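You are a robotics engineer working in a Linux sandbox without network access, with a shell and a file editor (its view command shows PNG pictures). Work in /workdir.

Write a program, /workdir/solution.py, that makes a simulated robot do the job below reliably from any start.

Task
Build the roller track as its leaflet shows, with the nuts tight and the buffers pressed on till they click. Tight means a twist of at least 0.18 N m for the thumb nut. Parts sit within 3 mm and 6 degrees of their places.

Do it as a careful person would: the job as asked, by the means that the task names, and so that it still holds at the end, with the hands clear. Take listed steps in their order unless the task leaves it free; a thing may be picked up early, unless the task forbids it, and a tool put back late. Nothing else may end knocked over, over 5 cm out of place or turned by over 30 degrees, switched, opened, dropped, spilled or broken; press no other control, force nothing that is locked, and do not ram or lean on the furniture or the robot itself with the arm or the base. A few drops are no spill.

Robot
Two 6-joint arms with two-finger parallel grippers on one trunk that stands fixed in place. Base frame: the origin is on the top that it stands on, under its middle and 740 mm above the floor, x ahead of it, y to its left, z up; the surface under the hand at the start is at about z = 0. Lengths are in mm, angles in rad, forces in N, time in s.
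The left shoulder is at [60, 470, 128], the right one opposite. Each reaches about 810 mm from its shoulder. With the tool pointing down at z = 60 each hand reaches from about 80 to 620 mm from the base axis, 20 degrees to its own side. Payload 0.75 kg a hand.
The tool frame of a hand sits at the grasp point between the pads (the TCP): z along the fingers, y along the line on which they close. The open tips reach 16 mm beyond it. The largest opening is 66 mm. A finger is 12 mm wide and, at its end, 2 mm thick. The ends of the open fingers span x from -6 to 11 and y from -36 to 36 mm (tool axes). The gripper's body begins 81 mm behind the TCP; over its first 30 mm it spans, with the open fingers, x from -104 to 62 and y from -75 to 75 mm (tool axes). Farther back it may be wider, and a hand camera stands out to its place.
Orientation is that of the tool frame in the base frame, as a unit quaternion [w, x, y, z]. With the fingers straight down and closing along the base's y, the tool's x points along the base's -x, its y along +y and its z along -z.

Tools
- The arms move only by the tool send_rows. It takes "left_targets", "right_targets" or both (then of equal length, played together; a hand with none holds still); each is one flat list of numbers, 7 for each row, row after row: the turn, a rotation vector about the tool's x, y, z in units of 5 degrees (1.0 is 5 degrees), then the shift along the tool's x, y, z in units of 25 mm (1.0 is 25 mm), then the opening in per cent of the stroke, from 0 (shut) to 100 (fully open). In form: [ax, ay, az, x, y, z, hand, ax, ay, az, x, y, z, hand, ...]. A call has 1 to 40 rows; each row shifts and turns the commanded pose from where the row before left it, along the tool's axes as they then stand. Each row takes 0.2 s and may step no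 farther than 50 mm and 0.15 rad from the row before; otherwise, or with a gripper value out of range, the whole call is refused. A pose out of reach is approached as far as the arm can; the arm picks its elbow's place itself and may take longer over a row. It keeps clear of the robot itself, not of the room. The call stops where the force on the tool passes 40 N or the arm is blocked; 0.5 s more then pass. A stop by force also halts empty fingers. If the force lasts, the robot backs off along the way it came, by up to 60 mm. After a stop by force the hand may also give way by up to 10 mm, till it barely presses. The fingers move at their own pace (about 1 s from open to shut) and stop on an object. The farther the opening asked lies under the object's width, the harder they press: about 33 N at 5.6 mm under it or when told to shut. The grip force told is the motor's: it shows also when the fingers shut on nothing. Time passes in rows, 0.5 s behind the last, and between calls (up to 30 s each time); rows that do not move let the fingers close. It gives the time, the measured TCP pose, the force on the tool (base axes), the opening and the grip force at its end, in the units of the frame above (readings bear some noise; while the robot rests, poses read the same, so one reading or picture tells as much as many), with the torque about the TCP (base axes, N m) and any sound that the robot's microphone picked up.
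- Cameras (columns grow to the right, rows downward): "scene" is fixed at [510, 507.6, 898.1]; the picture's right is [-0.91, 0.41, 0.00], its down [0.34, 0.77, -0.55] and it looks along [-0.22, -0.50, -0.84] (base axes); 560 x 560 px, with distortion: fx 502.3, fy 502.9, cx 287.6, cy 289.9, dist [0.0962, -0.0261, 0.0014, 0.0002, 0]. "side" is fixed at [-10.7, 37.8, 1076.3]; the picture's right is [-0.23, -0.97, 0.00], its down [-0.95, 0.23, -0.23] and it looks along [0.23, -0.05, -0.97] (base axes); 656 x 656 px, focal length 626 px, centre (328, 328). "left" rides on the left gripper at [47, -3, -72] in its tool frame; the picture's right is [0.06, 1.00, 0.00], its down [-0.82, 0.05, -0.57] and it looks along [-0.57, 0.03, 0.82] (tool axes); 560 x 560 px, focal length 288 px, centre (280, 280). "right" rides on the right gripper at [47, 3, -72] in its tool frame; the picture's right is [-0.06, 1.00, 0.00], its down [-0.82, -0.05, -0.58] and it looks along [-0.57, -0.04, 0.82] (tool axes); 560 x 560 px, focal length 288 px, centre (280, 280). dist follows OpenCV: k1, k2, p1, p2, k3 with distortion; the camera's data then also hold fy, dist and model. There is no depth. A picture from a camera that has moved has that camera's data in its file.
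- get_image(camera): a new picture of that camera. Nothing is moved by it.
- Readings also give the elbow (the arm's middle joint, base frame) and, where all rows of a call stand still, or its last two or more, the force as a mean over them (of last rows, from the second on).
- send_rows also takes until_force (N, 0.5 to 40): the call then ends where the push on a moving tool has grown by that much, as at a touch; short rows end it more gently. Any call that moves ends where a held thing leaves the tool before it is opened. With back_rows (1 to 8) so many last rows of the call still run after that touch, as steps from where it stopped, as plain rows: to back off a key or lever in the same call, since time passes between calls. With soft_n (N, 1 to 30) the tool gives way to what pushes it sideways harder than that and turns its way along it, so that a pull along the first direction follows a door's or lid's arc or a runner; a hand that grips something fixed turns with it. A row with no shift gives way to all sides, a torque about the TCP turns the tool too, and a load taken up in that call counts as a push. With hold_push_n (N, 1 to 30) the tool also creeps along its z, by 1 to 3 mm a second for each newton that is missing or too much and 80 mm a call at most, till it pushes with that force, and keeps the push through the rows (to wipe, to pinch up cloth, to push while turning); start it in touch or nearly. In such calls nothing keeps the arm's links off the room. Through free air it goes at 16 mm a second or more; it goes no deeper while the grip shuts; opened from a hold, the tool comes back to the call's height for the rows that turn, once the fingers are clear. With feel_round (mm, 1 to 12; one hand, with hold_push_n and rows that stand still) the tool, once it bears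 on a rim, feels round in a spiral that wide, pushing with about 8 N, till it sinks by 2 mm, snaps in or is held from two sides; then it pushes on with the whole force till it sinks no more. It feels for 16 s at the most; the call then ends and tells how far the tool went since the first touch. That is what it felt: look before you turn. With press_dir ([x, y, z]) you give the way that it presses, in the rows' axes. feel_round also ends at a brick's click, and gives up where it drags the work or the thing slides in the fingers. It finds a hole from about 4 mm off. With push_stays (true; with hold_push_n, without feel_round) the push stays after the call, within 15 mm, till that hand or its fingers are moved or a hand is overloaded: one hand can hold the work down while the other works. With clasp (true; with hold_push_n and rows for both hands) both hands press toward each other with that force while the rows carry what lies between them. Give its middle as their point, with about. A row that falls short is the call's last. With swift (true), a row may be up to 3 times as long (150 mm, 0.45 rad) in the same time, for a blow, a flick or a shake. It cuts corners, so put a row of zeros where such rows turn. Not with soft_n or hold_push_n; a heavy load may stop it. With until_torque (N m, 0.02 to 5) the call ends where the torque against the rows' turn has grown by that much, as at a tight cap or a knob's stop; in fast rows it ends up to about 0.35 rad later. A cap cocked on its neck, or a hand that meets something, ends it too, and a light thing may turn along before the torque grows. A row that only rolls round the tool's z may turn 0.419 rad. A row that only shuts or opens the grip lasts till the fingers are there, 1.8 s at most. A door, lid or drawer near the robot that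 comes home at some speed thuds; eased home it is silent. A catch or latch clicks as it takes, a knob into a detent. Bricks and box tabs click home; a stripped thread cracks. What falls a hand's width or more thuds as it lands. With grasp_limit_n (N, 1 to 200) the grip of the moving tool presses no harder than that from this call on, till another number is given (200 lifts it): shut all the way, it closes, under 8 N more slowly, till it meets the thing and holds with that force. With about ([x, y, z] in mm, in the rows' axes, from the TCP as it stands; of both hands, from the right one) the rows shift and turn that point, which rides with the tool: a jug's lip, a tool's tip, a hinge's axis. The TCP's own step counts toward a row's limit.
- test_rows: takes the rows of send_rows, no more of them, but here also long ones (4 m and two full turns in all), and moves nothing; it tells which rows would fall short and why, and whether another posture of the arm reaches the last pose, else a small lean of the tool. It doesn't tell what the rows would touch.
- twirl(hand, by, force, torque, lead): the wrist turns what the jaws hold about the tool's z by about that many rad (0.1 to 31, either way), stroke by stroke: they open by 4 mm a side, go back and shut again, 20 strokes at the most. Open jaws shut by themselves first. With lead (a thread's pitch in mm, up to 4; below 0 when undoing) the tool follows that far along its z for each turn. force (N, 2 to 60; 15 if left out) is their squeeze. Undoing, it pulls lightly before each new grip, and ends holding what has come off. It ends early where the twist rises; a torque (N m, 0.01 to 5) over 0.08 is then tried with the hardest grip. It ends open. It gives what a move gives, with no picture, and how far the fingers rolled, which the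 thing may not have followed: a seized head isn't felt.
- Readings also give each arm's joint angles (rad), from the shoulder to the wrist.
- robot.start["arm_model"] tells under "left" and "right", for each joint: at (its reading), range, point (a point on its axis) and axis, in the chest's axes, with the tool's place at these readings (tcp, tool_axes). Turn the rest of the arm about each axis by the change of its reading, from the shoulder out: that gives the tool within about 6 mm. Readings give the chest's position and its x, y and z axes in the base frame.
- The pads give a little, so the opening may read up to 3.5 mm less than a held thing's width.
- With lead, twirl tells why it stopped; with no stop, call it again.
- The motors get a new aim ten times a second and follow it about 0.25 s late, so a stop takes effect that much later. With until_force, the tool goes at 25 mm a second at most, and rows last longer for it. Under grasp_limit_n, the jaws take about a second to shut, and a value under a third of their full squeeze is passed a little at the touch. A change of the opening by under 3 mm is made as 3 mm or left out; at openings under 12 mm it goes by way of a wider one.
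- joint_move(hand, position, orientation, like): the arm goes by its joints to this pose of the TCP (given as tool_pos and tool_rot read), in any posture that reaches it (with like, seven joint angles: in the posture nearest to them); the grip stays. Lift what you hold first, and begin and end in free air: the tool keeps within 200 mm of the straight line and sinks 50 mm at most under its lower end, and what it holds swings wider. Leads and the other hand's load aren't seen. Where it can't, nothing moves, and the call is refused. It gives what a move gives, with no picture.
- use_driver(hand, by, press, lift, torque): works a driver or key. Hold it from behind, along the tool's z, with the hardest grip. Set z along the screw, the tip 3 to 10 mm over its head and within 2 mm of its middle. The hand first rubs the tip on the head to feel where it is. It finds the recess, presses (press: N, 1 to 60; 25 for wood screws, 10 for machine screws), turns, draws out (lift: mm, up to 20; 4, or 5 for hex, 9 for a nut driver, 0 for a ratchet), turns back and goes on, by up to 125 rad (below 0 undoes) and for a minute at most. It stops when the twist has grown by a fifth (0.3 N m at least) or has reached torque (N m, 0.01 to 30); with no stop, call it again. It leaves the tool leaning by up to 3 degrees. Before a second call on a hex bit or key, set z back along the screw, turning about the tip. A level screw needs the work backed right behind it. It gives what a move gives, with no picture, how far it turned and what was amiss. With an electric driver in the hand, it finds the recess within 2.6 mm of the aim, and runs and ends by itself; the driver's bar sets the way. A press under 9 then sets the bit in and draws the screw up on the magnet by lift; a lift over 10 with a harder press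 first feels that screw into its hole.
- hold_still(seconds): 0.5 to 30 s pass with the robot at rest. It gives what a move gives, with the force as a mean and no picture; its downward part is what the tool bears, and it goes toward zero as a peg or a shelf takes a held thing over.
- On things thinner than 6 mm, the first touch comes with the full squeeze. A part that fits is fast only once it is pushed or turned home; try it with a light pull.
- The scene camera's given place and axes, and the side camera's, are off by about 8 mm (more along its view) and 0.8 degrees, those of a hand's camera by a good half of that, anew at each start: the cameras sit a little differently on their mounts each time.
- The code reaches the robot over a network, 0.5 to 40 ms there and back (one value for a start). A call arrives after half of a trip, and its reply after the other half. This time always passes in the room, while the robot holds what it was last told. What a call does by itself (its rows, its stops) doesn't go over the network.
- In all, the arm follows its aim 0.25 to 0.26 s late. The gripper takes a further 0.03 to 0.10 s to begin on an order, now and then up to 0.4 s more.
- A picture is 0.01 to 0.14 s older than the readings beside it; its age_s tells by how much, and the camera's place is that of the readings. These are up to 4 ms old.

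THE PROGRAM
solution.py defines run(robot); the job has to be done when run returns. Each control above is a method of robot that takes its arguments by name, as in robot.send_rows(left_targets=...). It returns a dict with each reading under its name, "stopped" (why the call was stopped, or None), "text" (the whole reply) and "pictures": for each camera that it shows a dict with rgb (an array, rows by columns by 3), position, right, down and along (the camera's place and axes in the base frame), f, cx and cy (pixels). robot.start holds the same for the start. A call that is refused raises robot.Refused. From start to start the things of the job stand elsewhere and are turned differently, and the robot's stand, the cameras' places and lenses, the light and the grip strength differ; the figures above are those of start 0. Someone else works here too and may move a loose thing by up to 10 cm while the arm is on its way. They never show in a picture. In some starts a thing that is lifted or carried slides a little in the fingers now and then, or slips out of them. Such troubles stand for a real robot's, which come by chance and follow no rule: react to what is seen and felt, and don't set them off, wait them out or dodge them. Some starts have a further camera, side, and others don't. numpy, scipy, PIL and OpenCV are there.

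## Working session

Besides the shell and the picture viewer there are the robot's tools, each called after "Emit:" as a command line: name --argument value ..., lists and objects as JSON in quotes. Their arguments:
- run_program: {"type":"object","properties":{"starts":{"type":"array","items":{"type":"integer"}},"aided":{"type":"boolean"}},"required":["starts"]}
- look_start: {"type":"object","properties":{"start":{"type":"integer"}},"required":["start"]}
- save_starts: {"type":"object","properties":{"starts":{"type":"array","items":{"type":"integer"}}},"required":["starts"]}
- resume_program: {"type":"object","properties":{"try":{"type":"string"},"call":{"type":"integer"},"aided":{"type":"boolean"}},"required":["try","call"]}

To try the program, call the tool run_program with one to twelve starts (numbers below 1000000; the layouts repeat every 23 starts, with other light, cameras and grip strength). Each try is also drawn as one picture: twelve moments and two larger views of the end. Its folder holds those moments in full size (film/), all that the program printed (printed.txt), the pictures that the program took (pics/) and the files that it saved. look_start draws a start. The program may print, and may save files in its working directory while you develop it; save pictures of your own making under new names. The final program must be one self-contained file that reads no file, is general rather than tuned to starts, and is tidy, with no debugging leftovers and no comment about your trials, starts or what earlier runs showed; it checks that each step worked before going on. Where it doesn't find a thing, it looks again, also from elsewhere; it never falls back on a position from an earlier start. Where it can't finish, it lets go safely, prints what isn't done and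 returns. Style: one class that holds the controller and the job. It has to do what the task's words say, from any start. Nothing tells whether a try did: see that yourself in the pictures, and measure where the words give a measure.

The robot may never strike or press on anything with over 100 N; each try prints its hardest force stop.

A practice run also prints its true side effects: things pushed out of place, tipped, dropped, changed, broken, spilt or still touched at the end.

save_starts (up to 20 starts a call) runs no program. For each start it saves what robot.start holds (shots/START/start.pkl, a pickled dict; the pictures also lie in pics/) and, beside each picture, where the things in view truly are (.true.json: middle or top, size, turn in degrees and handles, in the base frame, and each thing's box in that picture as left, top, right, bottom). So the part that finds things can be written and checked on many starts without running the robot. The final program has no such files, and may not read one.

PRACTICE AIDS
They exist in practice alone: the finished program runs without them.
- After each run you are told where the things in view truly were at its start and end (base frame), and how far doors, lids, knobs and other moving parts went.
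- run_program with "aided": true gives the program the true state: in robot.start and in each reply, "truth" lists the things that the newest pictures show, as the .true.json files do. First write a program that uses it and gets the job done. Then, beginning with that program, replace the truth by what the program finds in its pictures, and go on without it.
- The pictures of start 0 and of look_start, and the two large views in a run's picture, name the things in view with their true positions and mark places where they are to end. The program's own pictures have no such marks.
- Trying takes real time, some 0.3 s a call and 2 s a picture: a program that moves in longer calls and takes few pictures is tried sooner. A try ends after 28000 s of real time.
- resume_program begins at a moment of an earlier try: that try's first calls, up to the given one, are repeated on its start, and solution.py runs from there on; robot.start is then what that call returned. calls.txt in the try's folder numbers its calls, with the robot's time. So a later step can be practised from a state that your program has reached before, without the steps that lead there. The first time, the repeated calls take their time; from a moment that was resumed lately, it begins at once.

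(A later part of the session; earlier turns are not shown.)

Emit:
run_program --starts '[184,185,186,187,188,189,190,191,192,193,194,195]' --aided true

```text
start 184: the program ran to its end; ended at 1925 s after 1029 calls; force stops 0; side effects: none; picture: runs/031_start184/film.png
truly, at the start (base frame, mm): track frame middle [289.0, -20.0, 38.0], turned -94.0 degrees; steel roller middle [232.0, 296.0, 22.0], turned 14.0 degrees; steel roller middle [318.0, 317.0, 22.0], turned 14.0 degrees; brake roller middle [189.0, 286.0, 22.0], turned 14.0 degrees; steel roller middle [403.0, 337.0, 22.0], turned 14.0 degrees; steel roller middle [275.0, 306.0, 22.0], turned 14.0 degrees; brake roller middle [360.0, 327.0, 22.0], turned 14.0 degrees; guide rail middle [424.0, -5.0, 9.0], turned -93.0 degrees; guide rail middle [470.0, -32.0, 9.0], turned -90.0 degrees; stop plate middle [440.0, -286.0, 45.0], turned -77.0 degrees; route flag middle [463.0, -390.0, 66.0], turned -77.0 degrees; rubber buffer middle [137.0, 22.0, 11.0], turned -73.0 degrees; thumb nut middle [213.0, -312.0, 9.0], turned 111.0 degrees; thumb nut middle [352.0, -386.0, 9.0], turned 120.0 degrees; rubber buffer middle [49.0, -158.0, 11.0], turned 78.0 degrees; thumb nut middle [334.0, -316.0, 9.0], turned 163.0 degrees
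truly, at the end (base frame, mm): track frame middle [289.0, -20.0, 38.0], turned -94.0 degrees; steel roller middle [287.0, -60.0, 43.0], turned -94.0 degrees; steel roller middle [295.0, 78.0, 43.0], turned -94.0 degrees; brake roller middle [283.0, -106.0, 43.0], turned 86.0 degrees; steel roller middle [298.0, 123.0, 43.0], turned 86.0 degrees; steel roller middle [288.0, -14.0, 43.0], turned -94.0 degrees; brake roller middle [293.0, 31.0, 43.0], turned -94.0 degrees; guide rail middle [369.0, 3.0, 59.0], turned -94.0 degrees; guide rail middle [213.0, 14.0, 59.0], turned -93.0 degrees; stop plate middle [279.0, -174.0, 55.0], turned 176.0 degrees; route flag middle [359.0, -152.0, 110.0], turned -94.0 degrees; rubber buffer middle [248.0, -149.0, 52.0], turned -56.0 degrees; thumb nut middle [207.0, -78.0, 77.0], turned 162.0 degrees; thumb nut middle [374.0, 96.0, 77.0], turned -169.0 degrees; rubber buffer middle [312.0, -153.0, 52.0], turned -95.0 degrees; thumb nut middle [362.0, -88.0, 77.0], turned -169.0 degrees
trying again: the buffer or the frame has shifted
trying again: the buffer or the frame has shifted

start 185: the program did not end by itself; ended at 138 s after 88 calls; force stops 0; side effects: none; picture: runs/031_start185/film.png
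truly, at the start (base frame, mm): track frame middle [189.0, -99.0, 38.0], turned -83.0 degrees; steel roller middle [228.0, 248.0, 22.0], turned 20.0 degrees; steel roller middle [311.0, 278.0, 22.0], turned 20.0 degrees; brake roller middle [187.0, 233.0, 22.0], turned 20.0 degrees; steel roller middle [394.0, 308.0, 22.0], turned 20.0 degrees; steel roller middle [270.0, 263.0, 22.0], turned 20.0 degrees; brake roller middle [353.0, 293.0, 22.0], turned 20.0 degrees; guide rail middle [421.0, -63.0, 9.0], turned -89.0 degrees; guide rail middle [491.0, -40.0, 9.0], turned -86.0 degrees; stop plate middle [399.0, -332.0, 45.0], turned -97.0 degrees; route flag middle [386.0, -439.0, 66.0], turned -97.0 degrees; rubber buffer middle [365.0, -146.0, 11.0], turned 29.0 degrees; thumb nut middle [238.0, -417.0, 9.0], turned -23.0 degrees; thumb nut middle [256.0, -488.0, 9.0], turned -133.0 degrees; rubber buffer middle [483.0, -265.0, 11.0], turned -36.0 degrees; thumb nut middle [141.0, -323.0, 9.0], turned -80.0 degrees
truly, at the end (base frame, mm): track frame middle [189.0, -99.0, 38.0], turned -83.0 degrees; steel roller middle [228.0, 248.0, 22.0], turned 20.0 degrees; steel roller middle [311.0, 278.0, 22.0], turned 20.0 degrees; brake roller middle [187.0, 233.0, 22.0], turned 20.0 degrees; steel roller middle [394.0, 308.0, 22.0], turned 20.0 degrees; steel roller middle [270.0, 263.0, 22.0], turned 20.0 degrees; brake roller middle [353.0, 293.0, 22.0], turned 20.0 degrees; guide rail middle [421.0, -63.0, 9.0], turned -89.0 degrees; guide rail middle [491.0, -40.0, 9.0], turned -86.0 degrees; stop plate middle [399.0, -332.0, 45.0], turned -97.0 degrees; route flag middle [386.0, -439.0, 66.0], turned -97.0 degrees; rubber buffer middle [365.0, -146.0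, 11.0], turned 29.0 degrees; thumb nut middle [238.0, -417.0, 9.0], turned -23.0 degrees; thumb nut middle [256.0, -488.0, 9.0], turned -133.0 degrees; rubber buffer middle [483.0, -265.0, 11.0], turned -36.0 degrees; thumb nut middle [141.0, -323.0, 9.0], turned -80.0 degrees

start 186: the program ran to its end; ended at 1930 s after 949 calls; force stops 0; side effects: none; picture: runs/031_start186/film.png
truly, at the start (base frame, mm): track frame middle [275.0, -65.0, 38.0], turned -84.0 degrees; steel roller middle [341.0, 239.0, 22.0], turned -2.0 degrees; steel roller middle [429.0, 236.0, 22.0], turned -2.0 degrees; brake roller middle [297.0, 241.0, 22.0], turned -2.0 degrees; steel roller middle [517.0, 233.0, 22.0], turned -2.0 degrees; steel roller middle [385.0, 238.0, 22.0], turned -2.0 degrees; brake roller middle [473.0, 234.0, 22.0], turned -2.0 degrees; guide rail middle [428.0, -70.0, 9.0], turned -91.0 degrees; guide rail middle [473.0, -78.0, 9.0], turned -91.0 degrees; stop plate middle [423.0, -337.0, 45.0], turned -89.0 degrees; route flag middle [426.0, -444.0, 66.0], turned -89.0 degrees; rubber buffer middle [57.0, -118.0, 11.0], turned 32.0 degrees; thumb nut middle [336.0, -425.0, 9.0], turned 165.0 degrees; thumb nut middle [612.0, -388.0, 9.0], turned -89.0 degrees; rubber buffer middle [267.0, -286.0, 11.0], turned 77.0 degrees; thumb nut middle [525.0, -489.0, 9.0], turned 102.0 degrees
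truly, at the end (base frame, mm): track frame middle [275.0, -65.0, 38.0], turned -84.0 degrees; steel roller middle [280.0, -105.0, 43.0], turned -84.0 degrees; steel roller middle [265.0, 32.0, 43.0], turned -84.0 degrees; brake roller middle [284.0, -151.0, 43.0], turned 96.0 degrees; steel roller middle [261.0, 78.0, 43.0], turned -84.0 degrees; steel roller middle [274.0, -60.0, 43.0], turned -84.0 degrees; brake roller middle [270.0, -14.0, 43.0], turned 96.0 degrees; guide rail middle [195.0, -45.0, 59.0], turned 96.0 degrees; guide rail middle [349.0, -29.0, 59.0], turned -84.0 degrees; stop plate middle [291.0, -218.0, 55.0], turned -174.0 degrees; route flag middle [366.0, -183.0, 110.0], turned 96.0 degrees; rubber buffer middle [320.0, -192.0, 52.0], turned -62.0 degrees; thumb nut middle [359.0, -120.0, 77.0], turned -136.0 degrees; thumb nut middle [185.0, 47.0, 77.0], turned 123.0 degrees; rubber buffer middle [257.0, -199.0, 52.0], turned 135.0 degrees; thumb nut middle [340.0, 63.0, 77.0], turned 65.0 degrees
trying again: the buffer isn't where it was

start 187: the program ran to its end; ended at 2030 s after 1039 calls; force stops 0; side effects: none; picture: runs/031_start187/film.png
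truly, at the start (base frame, mm): track frame middle [292.0, -59.0, 38.0], turned -91.0 degrees; steel roller middle [245.0, 291.0, 22.0], turned -17.0 degrees; steel roller middle [329.0, 266.0, 22.0], turned -17.0 degrees; brake roller middle [202.0, 304.0, 22.0], turned -17.0 degrees; steel roller middle [413.0, 240.0, 22.0], turned -17.0 degrees; steel roller middle [287.0, 279.0, 22.0], turned -17.0 degrees; brake roller middle [371.0, 253.0, 22.0], turned -17.0 degrees; guide rail middle [414.0, -77.0, 9.0], turned -88.0 degrees; guide rail middle [480.0, -64.0, 9.0], turned -95.0 degrees; stop plate middle [469.0, -330.0, 45.0], turned -69.0 degrees; route flag middle [508.0, -430.0, 66.0], turned -69.0 degrees; rubber buffer middle [250.0, -463.0, 11.0], turned -42.0 degrees; thumb nut middle [372.0, -289.0, 9.0], turned -88.0 degrees; thumb nut middle [266.0, -382.0, 9.0], turned -165.0 degrees; rubber buffer middle [122.0, -136.0, 11.0], turned 21.0 degrees; thumb nut middle [164.0, -63.0, 9.0], turned 132.0 degrees
truly, at the end (base frame, mm): track frame middle [293.0, -59.0, 38.0], turned -91.0 degrees; steel roller middle [295.0, 84.0, 43.0], turned 89.0 degrees; steel roller middle [293.0, -54.0, 43.0], turned -91.0 degrees; brake roller middle [294.0, -8.0, 43.0], turned -91.0 degrees; steel roller middle [293.0, -100.0, 43.0], turned 89.0 degrees; steel roller middle [295.0, 38.0, 43.0], turned -91.0 degrees; brake roller middle [292.0, -145.0, 43.0], turned 89.0 degrees; guide rail middle [371.0, -31.0, 59.0], turned -91.0 degrees; guide rail middle [215.0, -30.0, 59.0], turned 89.0 degrees; stop plate middle [291.0, -213.0, 55.0], turned 179.0 degrees; route flag middle [370.0, -188.0, 110.0], turned 89.0 degrees; rubber buffer middle [259.0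, -190.0, 52.0], turned -177.0 degrees; thumb nut middle [214.0, -122.0, 77.0], turned 15.0 degrees; thumb nut middle [216.0, 62.0, 77.0], turned -122.0 degrees; rubber buffer middle [323.0, -191.0, 52.0], turned -164.0 degrees; thumb nut middle [370.0, -124.0, 77.0], turned -131.0 degrees
trying again: the thumb nut isn't where it was
trying again: the thumb nut can't be set down as it is held

start 188: the program ran to its end; ended at 1879 s after 912 calls; force stops 0; side effects: none; picture: runs/031_start188/film.png
truly, at the start (base frame, mm): track frame middle [276.0, -14.0, 38.0], turned -89.0 degrees; steel roller middle [240.0, 284.0, 22.0], turned 12.0 degrees; steel roller middle [326.0, 302.0, 22.0], turned 12.0 degrees; brake roller middle [196.0, 275.0, 22.0], turned 12.0 degrees; steel roller middle [412.0, 320.0, 22.0], turned 12.0 degrees; steel roller middle [283.0, 293.0, 22.0], turned 12.0 degrees; brake roller middle [369.0, 311.0, 22.0], turned 12.0 degrees; guide rail middle [402.0, -19.0, 9.0], turned -93.0 degrees; guide rail middle [458.0, -48.0, 9.0], turned 85.0 degrees; stop plate middle [395.0, -314.0, 45.0], turned -76.0 degrees; route flag middle [421.0, -418.0, 66.0], turned -76.0 degrees; rubber buffer middle [498.0, -406.0, 11.0], turned 48.0 degrees; thumb nut middle [123.0, -6.0, 9.0], turned 27.0 degrees; thumb nut middle [81.0, -110.0, 9.0], turned -133.0 degrees; rubber buffer middle [419.0, -523.0, 11.0], turned -136.0 degrees; thumb nut middle [290.0, -273.0, 9.0], turned 141.0 degrees
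truly, at the end (base frame, mm): track frame middle [276.0, -14.0, 38.0], turned -89.0 degrees; steel roller middle [277.0, -54.0, 43.0], turned -89.0 degrees; steel roller middle [276.0, 84.0, 43.0], turned 91.0 degrees; brake roller middle [277.0, -100.0, 43.0], turned 91.0 degrees; steel roller middle [276.0, 130.0, 43.0], turned 91.0 degrees; steel roller middle [277.0, -8.0, 43.0], turned -89.0 degrees; brake roller middle [276.0, 38.0, 43.0], turned -89.0 degrees; guide rail middle [199.0, 14.0, 59.0], turned -89.0 degrees; guide rail middle [354.0, 15.0, 59.0], turned 91.0 degrees; stop plate middle [278.0, -168.0, 55.0], turned -179.0 degrees; route flag middle [357.0, -140.0, 110.0], turned -89.0 degrees; rubber buffer middle [246.0, -145.0, 52.0], turned 83.0 degrees; thumb nut middle [199.0, -78.0, 77.0], turned 149.0 degrees; thumb nut middle [197.0, 106.0, 77.0], turned -111.0 degrees; rubber buffer middle [310.0, -145.0, 52.0], turned -137.0 degrees; thumb nut middle [355.0, -76.0, 77.0], turned -176.0 degrees
trying again: the brake roller can't be set down as it is held
trying again: the buffer isn't where it was

start 189: the program ran to its end; ended at 2051 s after 1071 calls; force stops 0; side effects: none; picture: runs/031_start189/film.png
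truly, at the start (base frame, mm): track frame middle [207.0, -32.0, 38.0], turned 114.0 degrees; steel roller middle [312.0, 288.0, 22.0], turned 18.0 degrees; steel roller middle [396.0, 315.0, 22.0], turned 18.0 degrees; brake roller middle [270.0, 275.0, 22.0], turned 18.0 degrees; steel roller middle [479.0, 341.0, 22.0], turned 18.0 degrees; steel roller middle [354.0, 301.0, 22.0], turned 18.0 degrees; brake roller middle [437.0, 328.0, 22.0], turned 18.0 degrees; guide rail middle [405.0, 1.0, 9.0], turned -94.0 degrees; guide rail middle [462.0, 16.0, 9.0], turned -88.0 degrees; stop plate middle [432.0, -263.0, 45.0], turned -94.0 degrees; route flag middle [424.0, -369.0, 66.0], turned -94.0 degrees; rubber buffer middle [350.0, -365.0, 11.0], turned 57.0 degrees; thumb nut middle [225.0, -343.0, 9.0], turned -153.0 degrees; thumb nut middle [150.0, -366.0, 9.0], turned 21.0 degrees; rubber buffer middle [213.0, -285.0, 11.0], turned 44.0 degrees; thumb nut middle [517.0, -452.0, 9.0], turned -127.0 degrees
truly, at the end (base frame, mm): track frame middle [208.0, -31.0, 38.0], turned 114.0 degrees; steel roller middle [267.0, -162.0, 43.0], turned 114.0 degrees; steel roller middle [210.0, -37.0, 43.0], turned 114.0 degrees; brake roller middle [230.0, -78.0, 43.0], turned 114.0 degrees; steel roller middle [191.0, 6.0, 43.0], turned -66.0 degrees; steel roller middle [249.0, -120.0, 43.0], turned 114.0 degrees; brake roller middle [173.0, 47.0, 43.0], turned -66.0 degrees; guide rail middle [149.0, -89.0, 59.0], turned 114.0 degrees; guide rail middle [292.0, -26.0, 59.0], turned -66.0 degrees; stop plate middle [144.0, 109.0, 55.0], turned -156.0 degrees; route flag middle [84.0, 53.0, 110.0], turned 114.0 degrees; rubber buffer middle [184.0, 102.0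, 52.0], turned -52.0 degrees; thumb nut middle [186.0, -173.0, 77.0], turned -99.0 degrees; thumb nut middle [328.0, -110.0, 77.0], turned 96.0 degrees; rubber buffer middle [125.0, 76.0, 52.0], turned 61.0 degrees; thumb nut middle [111.0, -5.0, 77.0], turned 95.0 degrees
trying again: the stop plate isn't home

start 190: the program did not end by itself; ended at 146 s after 89 calls; force stops 0; side effects: none; picture: runs/031_start190/film.png
truly, at the start (base frame, mm): track frame middle [287.0, -65.0, 38.0], turned -91.0 degrees; steel roller middle [354.0, 253.0, 22.0], turned -9.0 degrees; steel roller middle [441.0, 239.0, 22.0], turned -9.0 degrees; brake roller middle [311.0, 259.0, 22.0], turned -9.0 degrees; steel roller middle [528.0, 226.0, 22.0], turned -9.0 degrees; steel roller middle [398.0, 246.0, 22.0], turned -9.0 degrees; brake roller middle [485.0, 232.0, 22.0], turned -9.0 degrees; guide rail middle [414.0, -69.0, 9.0], turned -87.0 degrees; guide rail middle [503.0, -121.0, 9.0], turned -89.0 degrees; stop plate middle [380.0, -343.0, 45.0], turned -64.0 degrees; route flag middle [426.0, -440.0, 66.0], turned -64.0 degrees; rubber buffer middle [335.0, -562.0, 11.0], turned 109.0 degrees; thumb nut middle [279.0, -342.0, 9.0], turned -121.0 degrees; thumb nut middle [115.0, -338.0, 9.0], turned 40.0 degrees; rubber buffer middle [530.0, -392.0, 11.0], turned 72.0 degrees; thumb nut middle [244.0, -435.0, 9.0], turned 89.0 degrees
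truly, at the end (base frame, mm): track frame middle [287.0, -65.0, 38.0], turned -91.0 degrees; steel roller middle [354.0, 253.0, 22.0], turned -9.0 degrees; steel roller middle [441.0, 239.0, 22.0], turned -9.0 degrees; brake roller middle [311.0, 259.0, 22.0], turned -9.0 degrees; steel roller middle [528.0, 226.0, 22.0], turned -9.0 degrees; steel roller middle [398.0, 246.0, 22.0], turned -9.0 degrees; brake roller middle [485.0, 232.0, 22.0], turned -9.0 degrees; guide rail middle [414.0, -69.0, 9.0], turned -87.0 degrees; guide rail middle [503.0, -121.0, 9.0], turned -89.0 degrees; stop plate middle [380.0, -343.0, 45.0], turned -64.0 degrees; route flag middle [426.0, -440.0, 66.0], turned -64.0 degrees; rubber buffer middle [335.0, -562.0, 11.0], turned 109.0 degrees; thumb nut middle [279.0, -342.0, 9.0], turned -121.0 degrees; thumb nut middle [115.0, -338.0, 9.0], turned 40.0 degrees; rubber buffer middle [530.0, -392.0, 11.0], turned 72.0 degrees; thumb nut middle [244.0, -435.0, 9.0], turned 89.0 degrees

start 191: the program ran to its end; ended at 1827 s after 994 calls; force stops 0; side effects: none; picture: runs/031_start191/film.png
truly, at the start (base frame, mm): track frame middle [293.0, -76.0, 38.0], turned -88.0 degrees; steel roller middle [176.0, 272.0, 22.0], turned -8.0 degrees; steel roller middle [263.0, 260.0, 22.0], turned -8.0 degrees; brake roller middle [133.0, 278.0, 22.0], turned -8.0 degrees; steel roller middle [351.0, 247.0, 22.0], turned -8.0 degrees; steel roller middle [220.0, 266.0, 22.0], turned -8.0 degrees; brake roller middle [307.0, 253.0, 22.0], turned -8.0 degrees; guide rail middle [428.0, -42.0, 9.0], turned -92.0 degrees; guide rail middle [476.0, -38.0, 9.0], turned 91.0 degrees; stop plate middle [438.0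, -334.0, 45.0], turned -94.0 degrees; route flag middle [430.0, -441.0, 66.0], turned -94.0 degrees; rubber buffer middle [100.0, -220.0, 11.0], turned -119.0 degrees; thumb nut middle [145.0, -73.0, 9.0], turned -151.0 degrees; thumb nut middle [300.0, -493.0, 9.0], turned 54.0 degrees; rubber buffer middle [242.0, -328.0, 11.0], turned 152.0 degrees; thumb nut middle [340.0, -343.0, 9.0], turned 0.0 degrees
truly, at the end (base frame, mm): track frame middle [292.0, -76.0, 38.0], turned -88.0 degrees; steel roller middle [287.0, 67.0, 43.0], turned 92.0 degrees; steel roller middle [292.0, -70.0, 43.0], turned -88.0 degrees; brake roller middle [292.0, -24.0, 43.0], turned -88.0 degrees; steel roller middle [295.0, -117.0, 43.0], turned -88.0 degrees; steel roller middle [288.0, 21.0, 43.0], turned -88.0 degrees; brake roller middle [296.0, -162.0, 43.0], turned 92.0 degrees; guide rail middle [213.0, -50.0, 59.0], turned 92.0 degrees; guide rail middle [370.0, -44.0, 59.0], turned 92.0 degrees; stop plate middle [298.0, -230.0, 55.0], turned -178.0 degrees; route flag middle [376.0, -200.0, 110.0], turned 92.0 degrees; rubber buffer middle [329.0, -206.0, 52.0], turned -90.0 degrees; thumb nut middle [217.0, -142.0, 77.0], turned -161.0 degrees; thumb nut middle [210.0, 42.0, 77.0], turned 164.0 degrees; rubber buffer middle [265.0, -208.0, 52.0], turned -39.0 degrees; thumb nut middle [373.0, -136.0, 77.0], turned -145.0 degrees
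trying again: the thumb nut or the frame has shifted

start 192: the program ran to its end; ended at 1891 s after 968 calls; force stops 0; side effects: none; picture: runs/031_start192/film.png
truly, at the start (base frame, mm): track frame middle [280.0, -94.0, 38.0], turned -90.0 degrees; steel roller middle [235.0, 238.0, 22.0], turned 27.0 degrees; steel roller middle [313.0, 278.0, 22.0], turned 27.0 degrees; brake roller middle [196.0, 218.0, 22.0], turned 27.0 degrees; steel roller middle [392.0, 318.0, 22.0], turned 27.0 degrees; steel roller middle [274.0, 258.0, 22.0], turned 27.0 degrees; brake roller middle [352.0, 298.0, 22.0], turned 27.0 degrees; guide rail middle [410.0, -27.0, 9.0], turned -91.0 degrees; guide rail middle [461.0, -65.0, 9.0], turned -92.0 degrees; stop plate middle [411.0, -426.0, 45.0], turned -99.0 degrees; route flag middle [395.0, -532.0, 66.0], turned -99.0 degrees; rubber buffer middle [188.0, -377.0, 11.0], turned -147.0 degrees; thumb nut middle [97.0, -67.0, 9.0], turned 53.0 degrees; thumb nut middle [157.0, -76.0, 9.0], turned 26.0 degrees; rubber buffer middle [320.0, -339.0, 11.0], turned -127.0 degrees; thumb nut middle [108.0, -135.0, 9.0], turned 117.0 degrees
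truly, at the end (base frame, mm): track frame middle [280.0, -93.0, 38.0], turned -90.0 degrees; steel roller middle [279.0, -133.0, 43.0], turned -90.0 degrees; steel roller middle [281.0, 5.0, 43.0], turned -90.0 degrees; brake roller middle [281.0, -179.0, 43.0], turned 90.0 degrees; steel roller middle [280.0, 51.0, 43.0], turned -90.0 degrees; steel roller middle [280.0, -87.0, 43.0], turned -90.0 degrees; brake roller middle [280.0, -41.0, 43.0], turned -90.0 degrees; guide rail middle [203.0, -63.0, 59.0], turned 90.0 degrees; guide rail middle [358.0, -64.0, 59.0], turned -90.0 degrees; stop plate middle [280.0, -247.0, 55.0], turned 180.0 degrees; route flag middle [359.0, -220.0, 110.0], turned 90.0 degrees; rubber buffer middle [312.0, -224.0, 52.0], turned -68.0 degrees; thumb nut middle [202.0, 28.0, 77.0], turned -39.0 degrees; thumb nut middle [202.0, -156.0, 77.0], turned -72.0 degrees; rubber buffer middle [248.0, -224.0, 52.0], turned -64.0 degrees; thumb nut middle [358.0, 28.0, 77.0], turned -77.0 degrees
trying again: the buffer isn't where it was
trying again: the thumb nut or the frame has shifted

start 193: the program ran to its end; ended at 2058 s after 1098 calls; force stops 0; side effects: none; picture: runs/031_start193/film.png
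truly, at the start (base frame, mm): track frame middle [201.0, -43.0, 38.0], turned -73.0 degrees; steel roller middle [336.0, 291.0, 22.0], turned 1.0 degrees; steel roller middle [424.0, 293.0, 22.0], turned 1.0 degrees; brake roller middle [292.0, 290.0, 22.0], turned 1.0 degrees; steel roller middle [512.0, 295.0, 22.0], turned 1.0 degrees; steel roller middle [380.0, 292.0, 22.0], turned 1.0 degrees; brake roller middle [468.0, 294.0, 22.0], turned 1.0 degrees; guide rail middle [371.0, -43.0, 9.0], turned -92.0 degrees; guide rail middle [452.0, -94.0, 9.0], turned -92.0 degrees; stop plate middle [362.0, -330.0, 45.0], turned -112.0 degrees; route flag middle [321.0, -429.0, 66.0], turned -112.0 degrees; rubber buffer middle [456.0, -346.0, 11.0], turned -70.0 degrees; thumb nut middle [609.0, -324.0, 9.0], turned 94.0 degrees; thumb nut middle [180.0, -340.0, 9.0], turned 103.0 degrees; rubber buffer middle [73.0, -323.0, 11.0], turned 26.0 degrees; thumb nut middle [214.0, -279.0, 9.0], turned -2.0 degrees
truly, at the end (base frame, mm): track frame middle [201.0, -42.0, 38.0], turned -73.0 degrees; steel roller middle [214.0, -80.0, 43.0], turned 107.0 degrees; steel roller middle [173.0, 52.0, 43.0], turned -73.0 degrees; brake roller middle [227.0, -124.0, 43.0], turned -73.0 degrees; steel roller middle [160.0, 96.0, 43.0], turned -73.0 degrees; steel roller middle [199.0, -37.0, 43.0], turned 107.0 degrees; brake roller middle [186.0, 7.0, 43.0], turned -73.0 degrees; guide rail middle [118.0, -37.0, 59.0], turned -73.0 degrees; guide rail middle [268.0, 9.0, 59.0], turned -73.0 degrees; stop plate middle [247.0, -189.0, 55.0], turned -163.0 degrees; route flag middle [314.0, -140.0, 110.0], turned 107.0 degrees; rubber buffer middle [271.0, -158.0, 52.0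], turned -65.0 degrees; thumb nut middle [91.0, 51.0, 77.0], turned 5.0 degrees; thumb nut middle [295.0, -79.0, 77.0], turned 16.0 degrees; rubber buffer middle [210.0, -177.0, 52.0], turned -24.0 degrees; thumb nut middle [146.0, -125.0, 77.0], turned 33.0 degrees
trying again: the buffer isn't home
trying again: the thumb nut won't go in

start 194: the program ran to its end; ended at 2113 s after 1085 calls; force stops 0; side effects: none; picture: runs/031_start194/film.png
truly, at the start (base frame, mm): track frame middle [261.0, 46.0, 38.0], turned -88.0 degrees; steel roller middle [253.0, 347.0, 22.0], turned -6.0 degrees; steel roller middle [340.0, 338.0, 22.0], turned -6.0 degrees; brake roller middle [209.0, 352.0, 22.0], turned -6.0 degrees; steel roller middle [428.0, 330.0, 22.0], turned -6.0 degrees; steel roller middle [296.0, 343.0, 22.0], turned -6.0 degrees; brake roller middle [384.0, 334.0, 22.0], turned -6.0 degrees; guide rail middle [393.0, 82.0, 9.0], turned -89.0 degrees; guide rail middle [480.0, 11.0, 9.0], turned -83.0 degrees; stop plate middle [446.0, -215.0, 45.0], turned -74.0 degrees; route flag middle [475.0, -318.0, 66.0], turned -74.0 degrees; rubber buffer middle [460.0, -381.0, 11.0], turned 12.0 degrees; thumb nut middle [523.0, -416.0, 9.0], turned 14.0 degrees; thumb nut middle [81.0, 15.0, 9.0], turned -106.0 degrees; rubber buffer middle [163.0, -244.0, 11.0], turned 69.0 degrees; thumb nut middle [284.0, -272.0, 9.0], turned 122.0 degrees
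truly, at the end (base frame, mm): track frame middle [261.0, 46.0, 38.0], turned -88.0 degrees; steel roller middle [261.0, 52.0, 43.0], turned 92.0 degrees; steel roller middle [258.0, 144.0, 43.0], turned 92.0 degrees; brake roller middle [259.0, 98.0, 43.0], turned 92.0 degrees; steel roller middle [256.0, 189.0, 43.0], turned 92.0 degrees; steel roller middle [261.0, 6.0, 43.0], turned -88.0 degrees; brake roller middle [265.0, -40.0, 43.0], turned -88.0 degrees; guide rail middle [182.0, 72.0, 59.0], turned -88.0 degrees; guide rail middle [338.0, 77.0, 59.0], turned -88.0 degrees; stop plate middle [265.0, -108.0, 55.0], turned 2.0 degrees; route flag middle [344.0, -78.0, 110.0], turned -88.0 degrees; rubber buffer middle [297.0, -84.0, 52.0], turned 162.0 degrees; thumb nut middle [335.0, 169.0, 77.0], turned -116.0 degrees; thumb nut middle [185.0, -20.0, 77.0], turned 2.0 degrees; rubber buffer middle [233.0, -86.0, 52.0], turned -55.0 degrees; thumb nut middle [179.0, 164.0, 77.0], turned 178.0 degrees
trying again: the left arm was stopped: stopped in row 1 (left hand): the held thing left the tool; the commanded pose is now the measured one
trying again: the right arm was stopped: stopped in row 1 (right hand): the held thing left the tool; the commanded pose is now the measured one

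start 195: the program ran to its end; ended at 2084 s after 1083 calls; force stops 1, the hardest at 40 N; side effects: none; picture: runs/031_start195/film.png
truly, at the start (base frame, mm): track frame middle [160.0, -45.0, 38.0], turned 90.0 degrees; steel roller middle [259.0, 258.0, 22.0], turned 19.0 degrees; steel roller middle [342.0, 286.0, 22.0], turned 19.0 degrees; brake roller middle [217.0, 244.0, 22.0], turned 19.0 degrees; steel roller middle [426.0, 314.0, 22.0], turned 19.0 degrees; steel roller middle [300.0, 272.0, 22.0], turned 19.0 degrees; brake roller middle [384.0, 300.0, 22.0], turned 19.0 degrees; guide rail middle [418.0, -59.0, 9.0], turned -89.0 degrees; guide rail middle [461.0, -44.0, 9.0], turned -91.0 degrees; stop plate middle [435.0, -332.0, 45.0], turned -86.0 degrees; route flag middle [443.0, -439.0, 66.0], turned -86.0 degrees; rubber buffer middle [516.0, -271.0, 11.0], turned -51.0 degrees; thumb nut middle [317.0, -342.0, 9.0], turned 31.0 degrees; thumb nut middle [255.0, -421.0, 9.0], turned -59.0 degrees; rubber buffer middle [491.0, -521.0, 11.0], turned 56.0 degrees; thumb nut middle [621.0, -255.0, 9.0], turned -116.0 degrees
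truly, at the end (base frame, mm): track frame middle [160.0, -45.0, 38.0], turned 90.0 degrees; steel roller middle [160.0, -188.0, 43.0], turned -90.0 degrees; steel roller middle [161.0, -50.0, 43.0], turned -90.0 degrees; brake roller middle [160.0, -96.0, 43.0], turned -90.0 degrees; steel roller middle [159.0, -4.0, 43.0], turned -90.0 degrees; steel roller middle [160.0, -142.0, 43.0], turned -90.0 degrees; brake roller middle [159.0, 42.0, 43.0], turned 90.0 degrees; guide rail middle [238.0, -73.0, 59.0], turned 90.0 degrees; guide rail middle [82.0, -74.0, 59.0], turned 90.0 degrees; stop plate middle [158.0, 109.0, 55.0], turned 0.0 degrees; route flag middle [80.0, 82.0, 110.0], turned -90.0 degrees; rubber buffer middle [191.0, 87.0, 52.0], turned 38.0 degrees; thumb nut middle [83.0, -166.0, 77.0], turned 99.0 degrees; thumb nut middle [237.0, 19.0, 77.0], turned 15.0 degrees; rubber buffer middle [127.0, 87.0, 52.0], turned -61.0 degrees; thumb nut middle [81.0, 18.0, 77.0], turned 62.0 degrees
trying again: the left arm was stopped: stopped in row 2 (left hand): the force on the tool passed its limit at 40 N (the readings are from after the stop); the commanded pose is now the measured one
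trying again: the thumb nut or the frame has shifted
```

```bash
cd /workdir/runs; for s in 185 190; do ls 031_start$s; tail -5 031_start$s/printed.txt; tail -4 031_start$s/log.txt | cut -c1-200; tail -3 031_start$s/calls.txt | cut -c1-200; done; grep checkpoint 031_start184/log.txt | head -20; grep checkpoint 028_start117/log.txt | head -20
```

```text
calls.txt
film
film.png
log.txt
pics
printed.txt
solution.py
v
86 136.2 s get_image
87 138.2 s send_rows
88 138.3 s get_image
calls.txt
film
film.png
log.txt
pics
printed.txt
solution.py
v
87 144.0 s get_image
88 145.7 s send_rows
89 145.9 s get_image
== checkpoint 88 t=154.0 real=677 cpu=71 steel roller
== checkpoint 122 t=231.3 real=748 cpu=77 steel roller
== checkpoint 151 t=277.9 real=809 cpu=83 steel roller
== checkpoint 183 t=320.8 real=864 cpu=87 steel roller
== checkpoint 206 t=357.0 real=917 cpu=91 brake roller
== checkpoint 236 t=402.3 real=988 cpu=97 brake roller
== checkpoint 266 t=455.7 real=1075 cpu=104 brake roller
== checkpoint 294 t=509.1 real=1162 cpu=111 buffer
== checkpoint 320 t=588.4 real=1573 cpu=166 buffer
== checkpoint 323 t=622.6 real=1744 cpu=199 buffer
== checkpoint 337 t=684.9 real=1952 cpu=246 buffer
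== checkpoint 366 t=756.7 real=2113 cpu=297 buffer
== checkpoint 409 t=851.0 real=2346 cpu=352 stop plate
== checkpoint 448 t=911.1 real=2441 cpu=360 rail
== checkpoint 485 t=966.1 real=2522 cpu=367 rail
== checkpoint 565 t=1075.2 real=2725 cpu=379 thumb nut
== checkpoint 667 t=1260.6 real=3029 cpu=397 thumb nut
== checkpoint 768 t=1434.6 real=3315 cpu=411 thumb nut
== checkpoint 793 t=1486.2 real=3385 cpu=422 thumb nut
== checkpoint 874 t=1641.3 real=3665 cpu=437 thumb nut
== checkpoint 88 t=130.7 real=235 cpu=41 steel roller
== checkpoint 121 t=183.6 real=284 cpu=45 steel roller
== checkpoint 146 t=214.4 real=324 cpu=50 steel roller
== checkpoint 175 t=248.1 real=368 cpu=54 steel roller
== checkpoint 198 t=282.1 real=410 cpu=59 brake roller
== checkpoint 225 t=314.6 real=450 cpu=65 brake roller
== checkpoint 249 t=354.3 real=496 cpu=70 brake roller
== checkpoint 276 t=392.9 real=542 cpu=75 buffer
== checkpoint 303 t=455.1 real=672 cpu=104 buffer
== checkpoint 322 t=508.3 real=852 cpu=140 buffer
== checkpoint 340 t=559.5 real=967 cpu=172 buffer
== checkpoint 368 t=624.5 real=1086 cpu=204 stop plate
== checkpoint 406 t=668.2 real=1143 cpu=212 rail
== checkpoint 456 t=725.6 real=1210 cpu=219 rail
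== checkpoint 491 t=766.6 real=1254 cpu=224 thumb nut
== checkpoint 514 t=799.7 real=1290 cpu=230 thumb nut
== checkpoint 602 t=922.1 real=1451 cpu=240 thumb nut
== checkpoint 702 t=1064.9 real=1651 cpu=251 thumb nut
== checkpoint 805 t=1222.8 real=1880 cpu=262 thumb nut
== checkpoint 830 t=1258.4 real=1913 cpu=267 thumb nut
```

```bash
cd /workdir/runs; for s in 184 185 186 187 188 189 190 191 192 193 194 195; do echo $s $(stat -c %y 031_start$s/v/$(ls 031_start$s/v | sort -n | head -1) | cut -c12-19) $(stat -c %y 031_start$s/film.png | cut -c12-19) $(grep checkpoint 031_start$s/log.txt | head -1) $(grep checkpoint 031_start$s/log.txt | tail -1); done; ls -la 031_start185 031_start185/v | head -30; free -m; nproc; cat /sys/fs/cgroup/memory.max /sys/fs/cgroup/memory.peak /sys/fs/cgroup/memory.events 2>/dev/null; dmesg 2>/dev/null | tail -5
```

```text
184 10:27:10 00:00:00 == checkpoint 88 t=154.0 real=677 cpu=71 steel roller == checkpoint 1029 t=1925.2 real=4174 cpu=475 end
185 10:26:40 00:00:00
186 10:27:09 00:00:00 == checkpoint 89 t=157.8 real=682 cpu=74 steel roller == checkpoint 949 t=1930.0 real=3975 cpu=388 end
187 10:26:40 00:00:00 == checkpoint 88 t=140.8 real=663 cpu=75 steel roller == checkpoint 1039 t=2030.0 real=4159 cpu=371 end
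188 10:26:55 00:00:00 == checkpoint 88 t=148.2 real=683 cpu=73 steel roller == checkpoint 912 t=1878.8 real=3922 cpu=365 end
189 10:27:07 00:00:00 == checkpoint 88 t=160.2 real=683 cpu=70 steel roller == checkpoint 1071 t=2051.2 real=4181 cpu=350 end
190 10:26:40 00:00:00
191 10:26:53 00:00:00 == checkpoint 88 t=146.8 real=670 cpu=73 steel roller == checkpoint 994 t=1826.6 real=3847 cpu=308 end
192 10:26:53 00:00:00 == checkpoint 88 t=145.1 real=692 cpu=76 steel roller == checkpoint 968 t=1891.3 real=3981 cpu=352 end
193 10:26:49 00:00:00 == checkpoint 88 t=143.6 real=662 cpu=72 steel roller == checkpoint 1098 t=2058.3 real=4083 cpu=303 end
194 10:26:41 00:00:00 == checkpoint 90 t=145.2 real=683 cpu=75 steel roller == checkpoint 1085 t=2113.3 real=4387 cpu=437 end
195 10:27:08 00:00:00 == checkpoint 89 t=161.1 real=670 cpu=69 steel roller == checkpoint 1083 t=2084.4 real=4400 cpu=417 end
031_start185:
total 1140
drwxr-xr-x   5 agent agent    4096 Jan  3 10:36 .
drwxr-xr-x 102 agent agent    4096 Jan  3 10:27 ..
-rw-r--r--   1 agent agent    1768 Jan  1  1970 calls.txt
drwxr-xr-x   2 agent agent    4096 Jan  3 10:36 film
-rw-r--r--   1 agent agent 1027899 Jan  1  1970 film.png
-rw-r--r--   1 agent agent       0 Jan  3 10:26 log.txt
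drwxr-xr-x   2 agent agent    4096 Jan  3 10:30 pics
-rw-r--r--   1 agent agent       0 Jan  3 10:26 printed.txt
-rw-r--r--   1 agent agent  112846 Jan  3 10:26 solution.py
drwxr-xr-x   2 agent agent    4096 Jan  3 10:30 v

031_start185/v:
total 5000
drwxr-xr-x 2 agent agent   4096 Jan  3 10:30 .
drwxr-xr-x 5 agent agent   4096 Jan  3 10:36 ..
-rw-r--r-- 1 agent agent 134411 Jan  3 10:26 11.pkl
-rw-r--r-- 1 agent agent 166973 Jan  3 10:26 14.pkl
-rw-r--r-- 1 agent agent 163421 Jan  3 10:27 17.pkl
-rw-r--r-- 1 agent agent 175774 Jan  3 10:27 20.pkl
-rw-r--r-- 1 agent agent 165995 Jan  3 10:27 23.pkl
-rw-r--r-- 1 agent agent 161240 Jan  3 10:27 26.pkl
-rw-r--r-- 1 agent agent 165216 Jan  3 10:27 29.pkl
-rw-r--r-- 1 agent agent 150482 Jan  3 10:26 3.pkl
-rw-r--r-- 1 agent agent 170412 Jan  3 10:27 32.pkl
-rw-r--r-- 1 agent agent 167862 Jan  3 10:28 35.pkl
-rw-r--r-- 1 agent agent 161556 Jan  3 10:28 38.pkl
-rw-r--r-- 1 agent agent 138776 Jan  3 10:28 42.pkl
-rw-r--r-- 1 agent agent 144230 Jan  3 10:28 45.pkl
               total        used        free      shared  buff/cache   available
Mem:            3984         372        3121          13         737        3612
Swap:              0           0           0
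2
```

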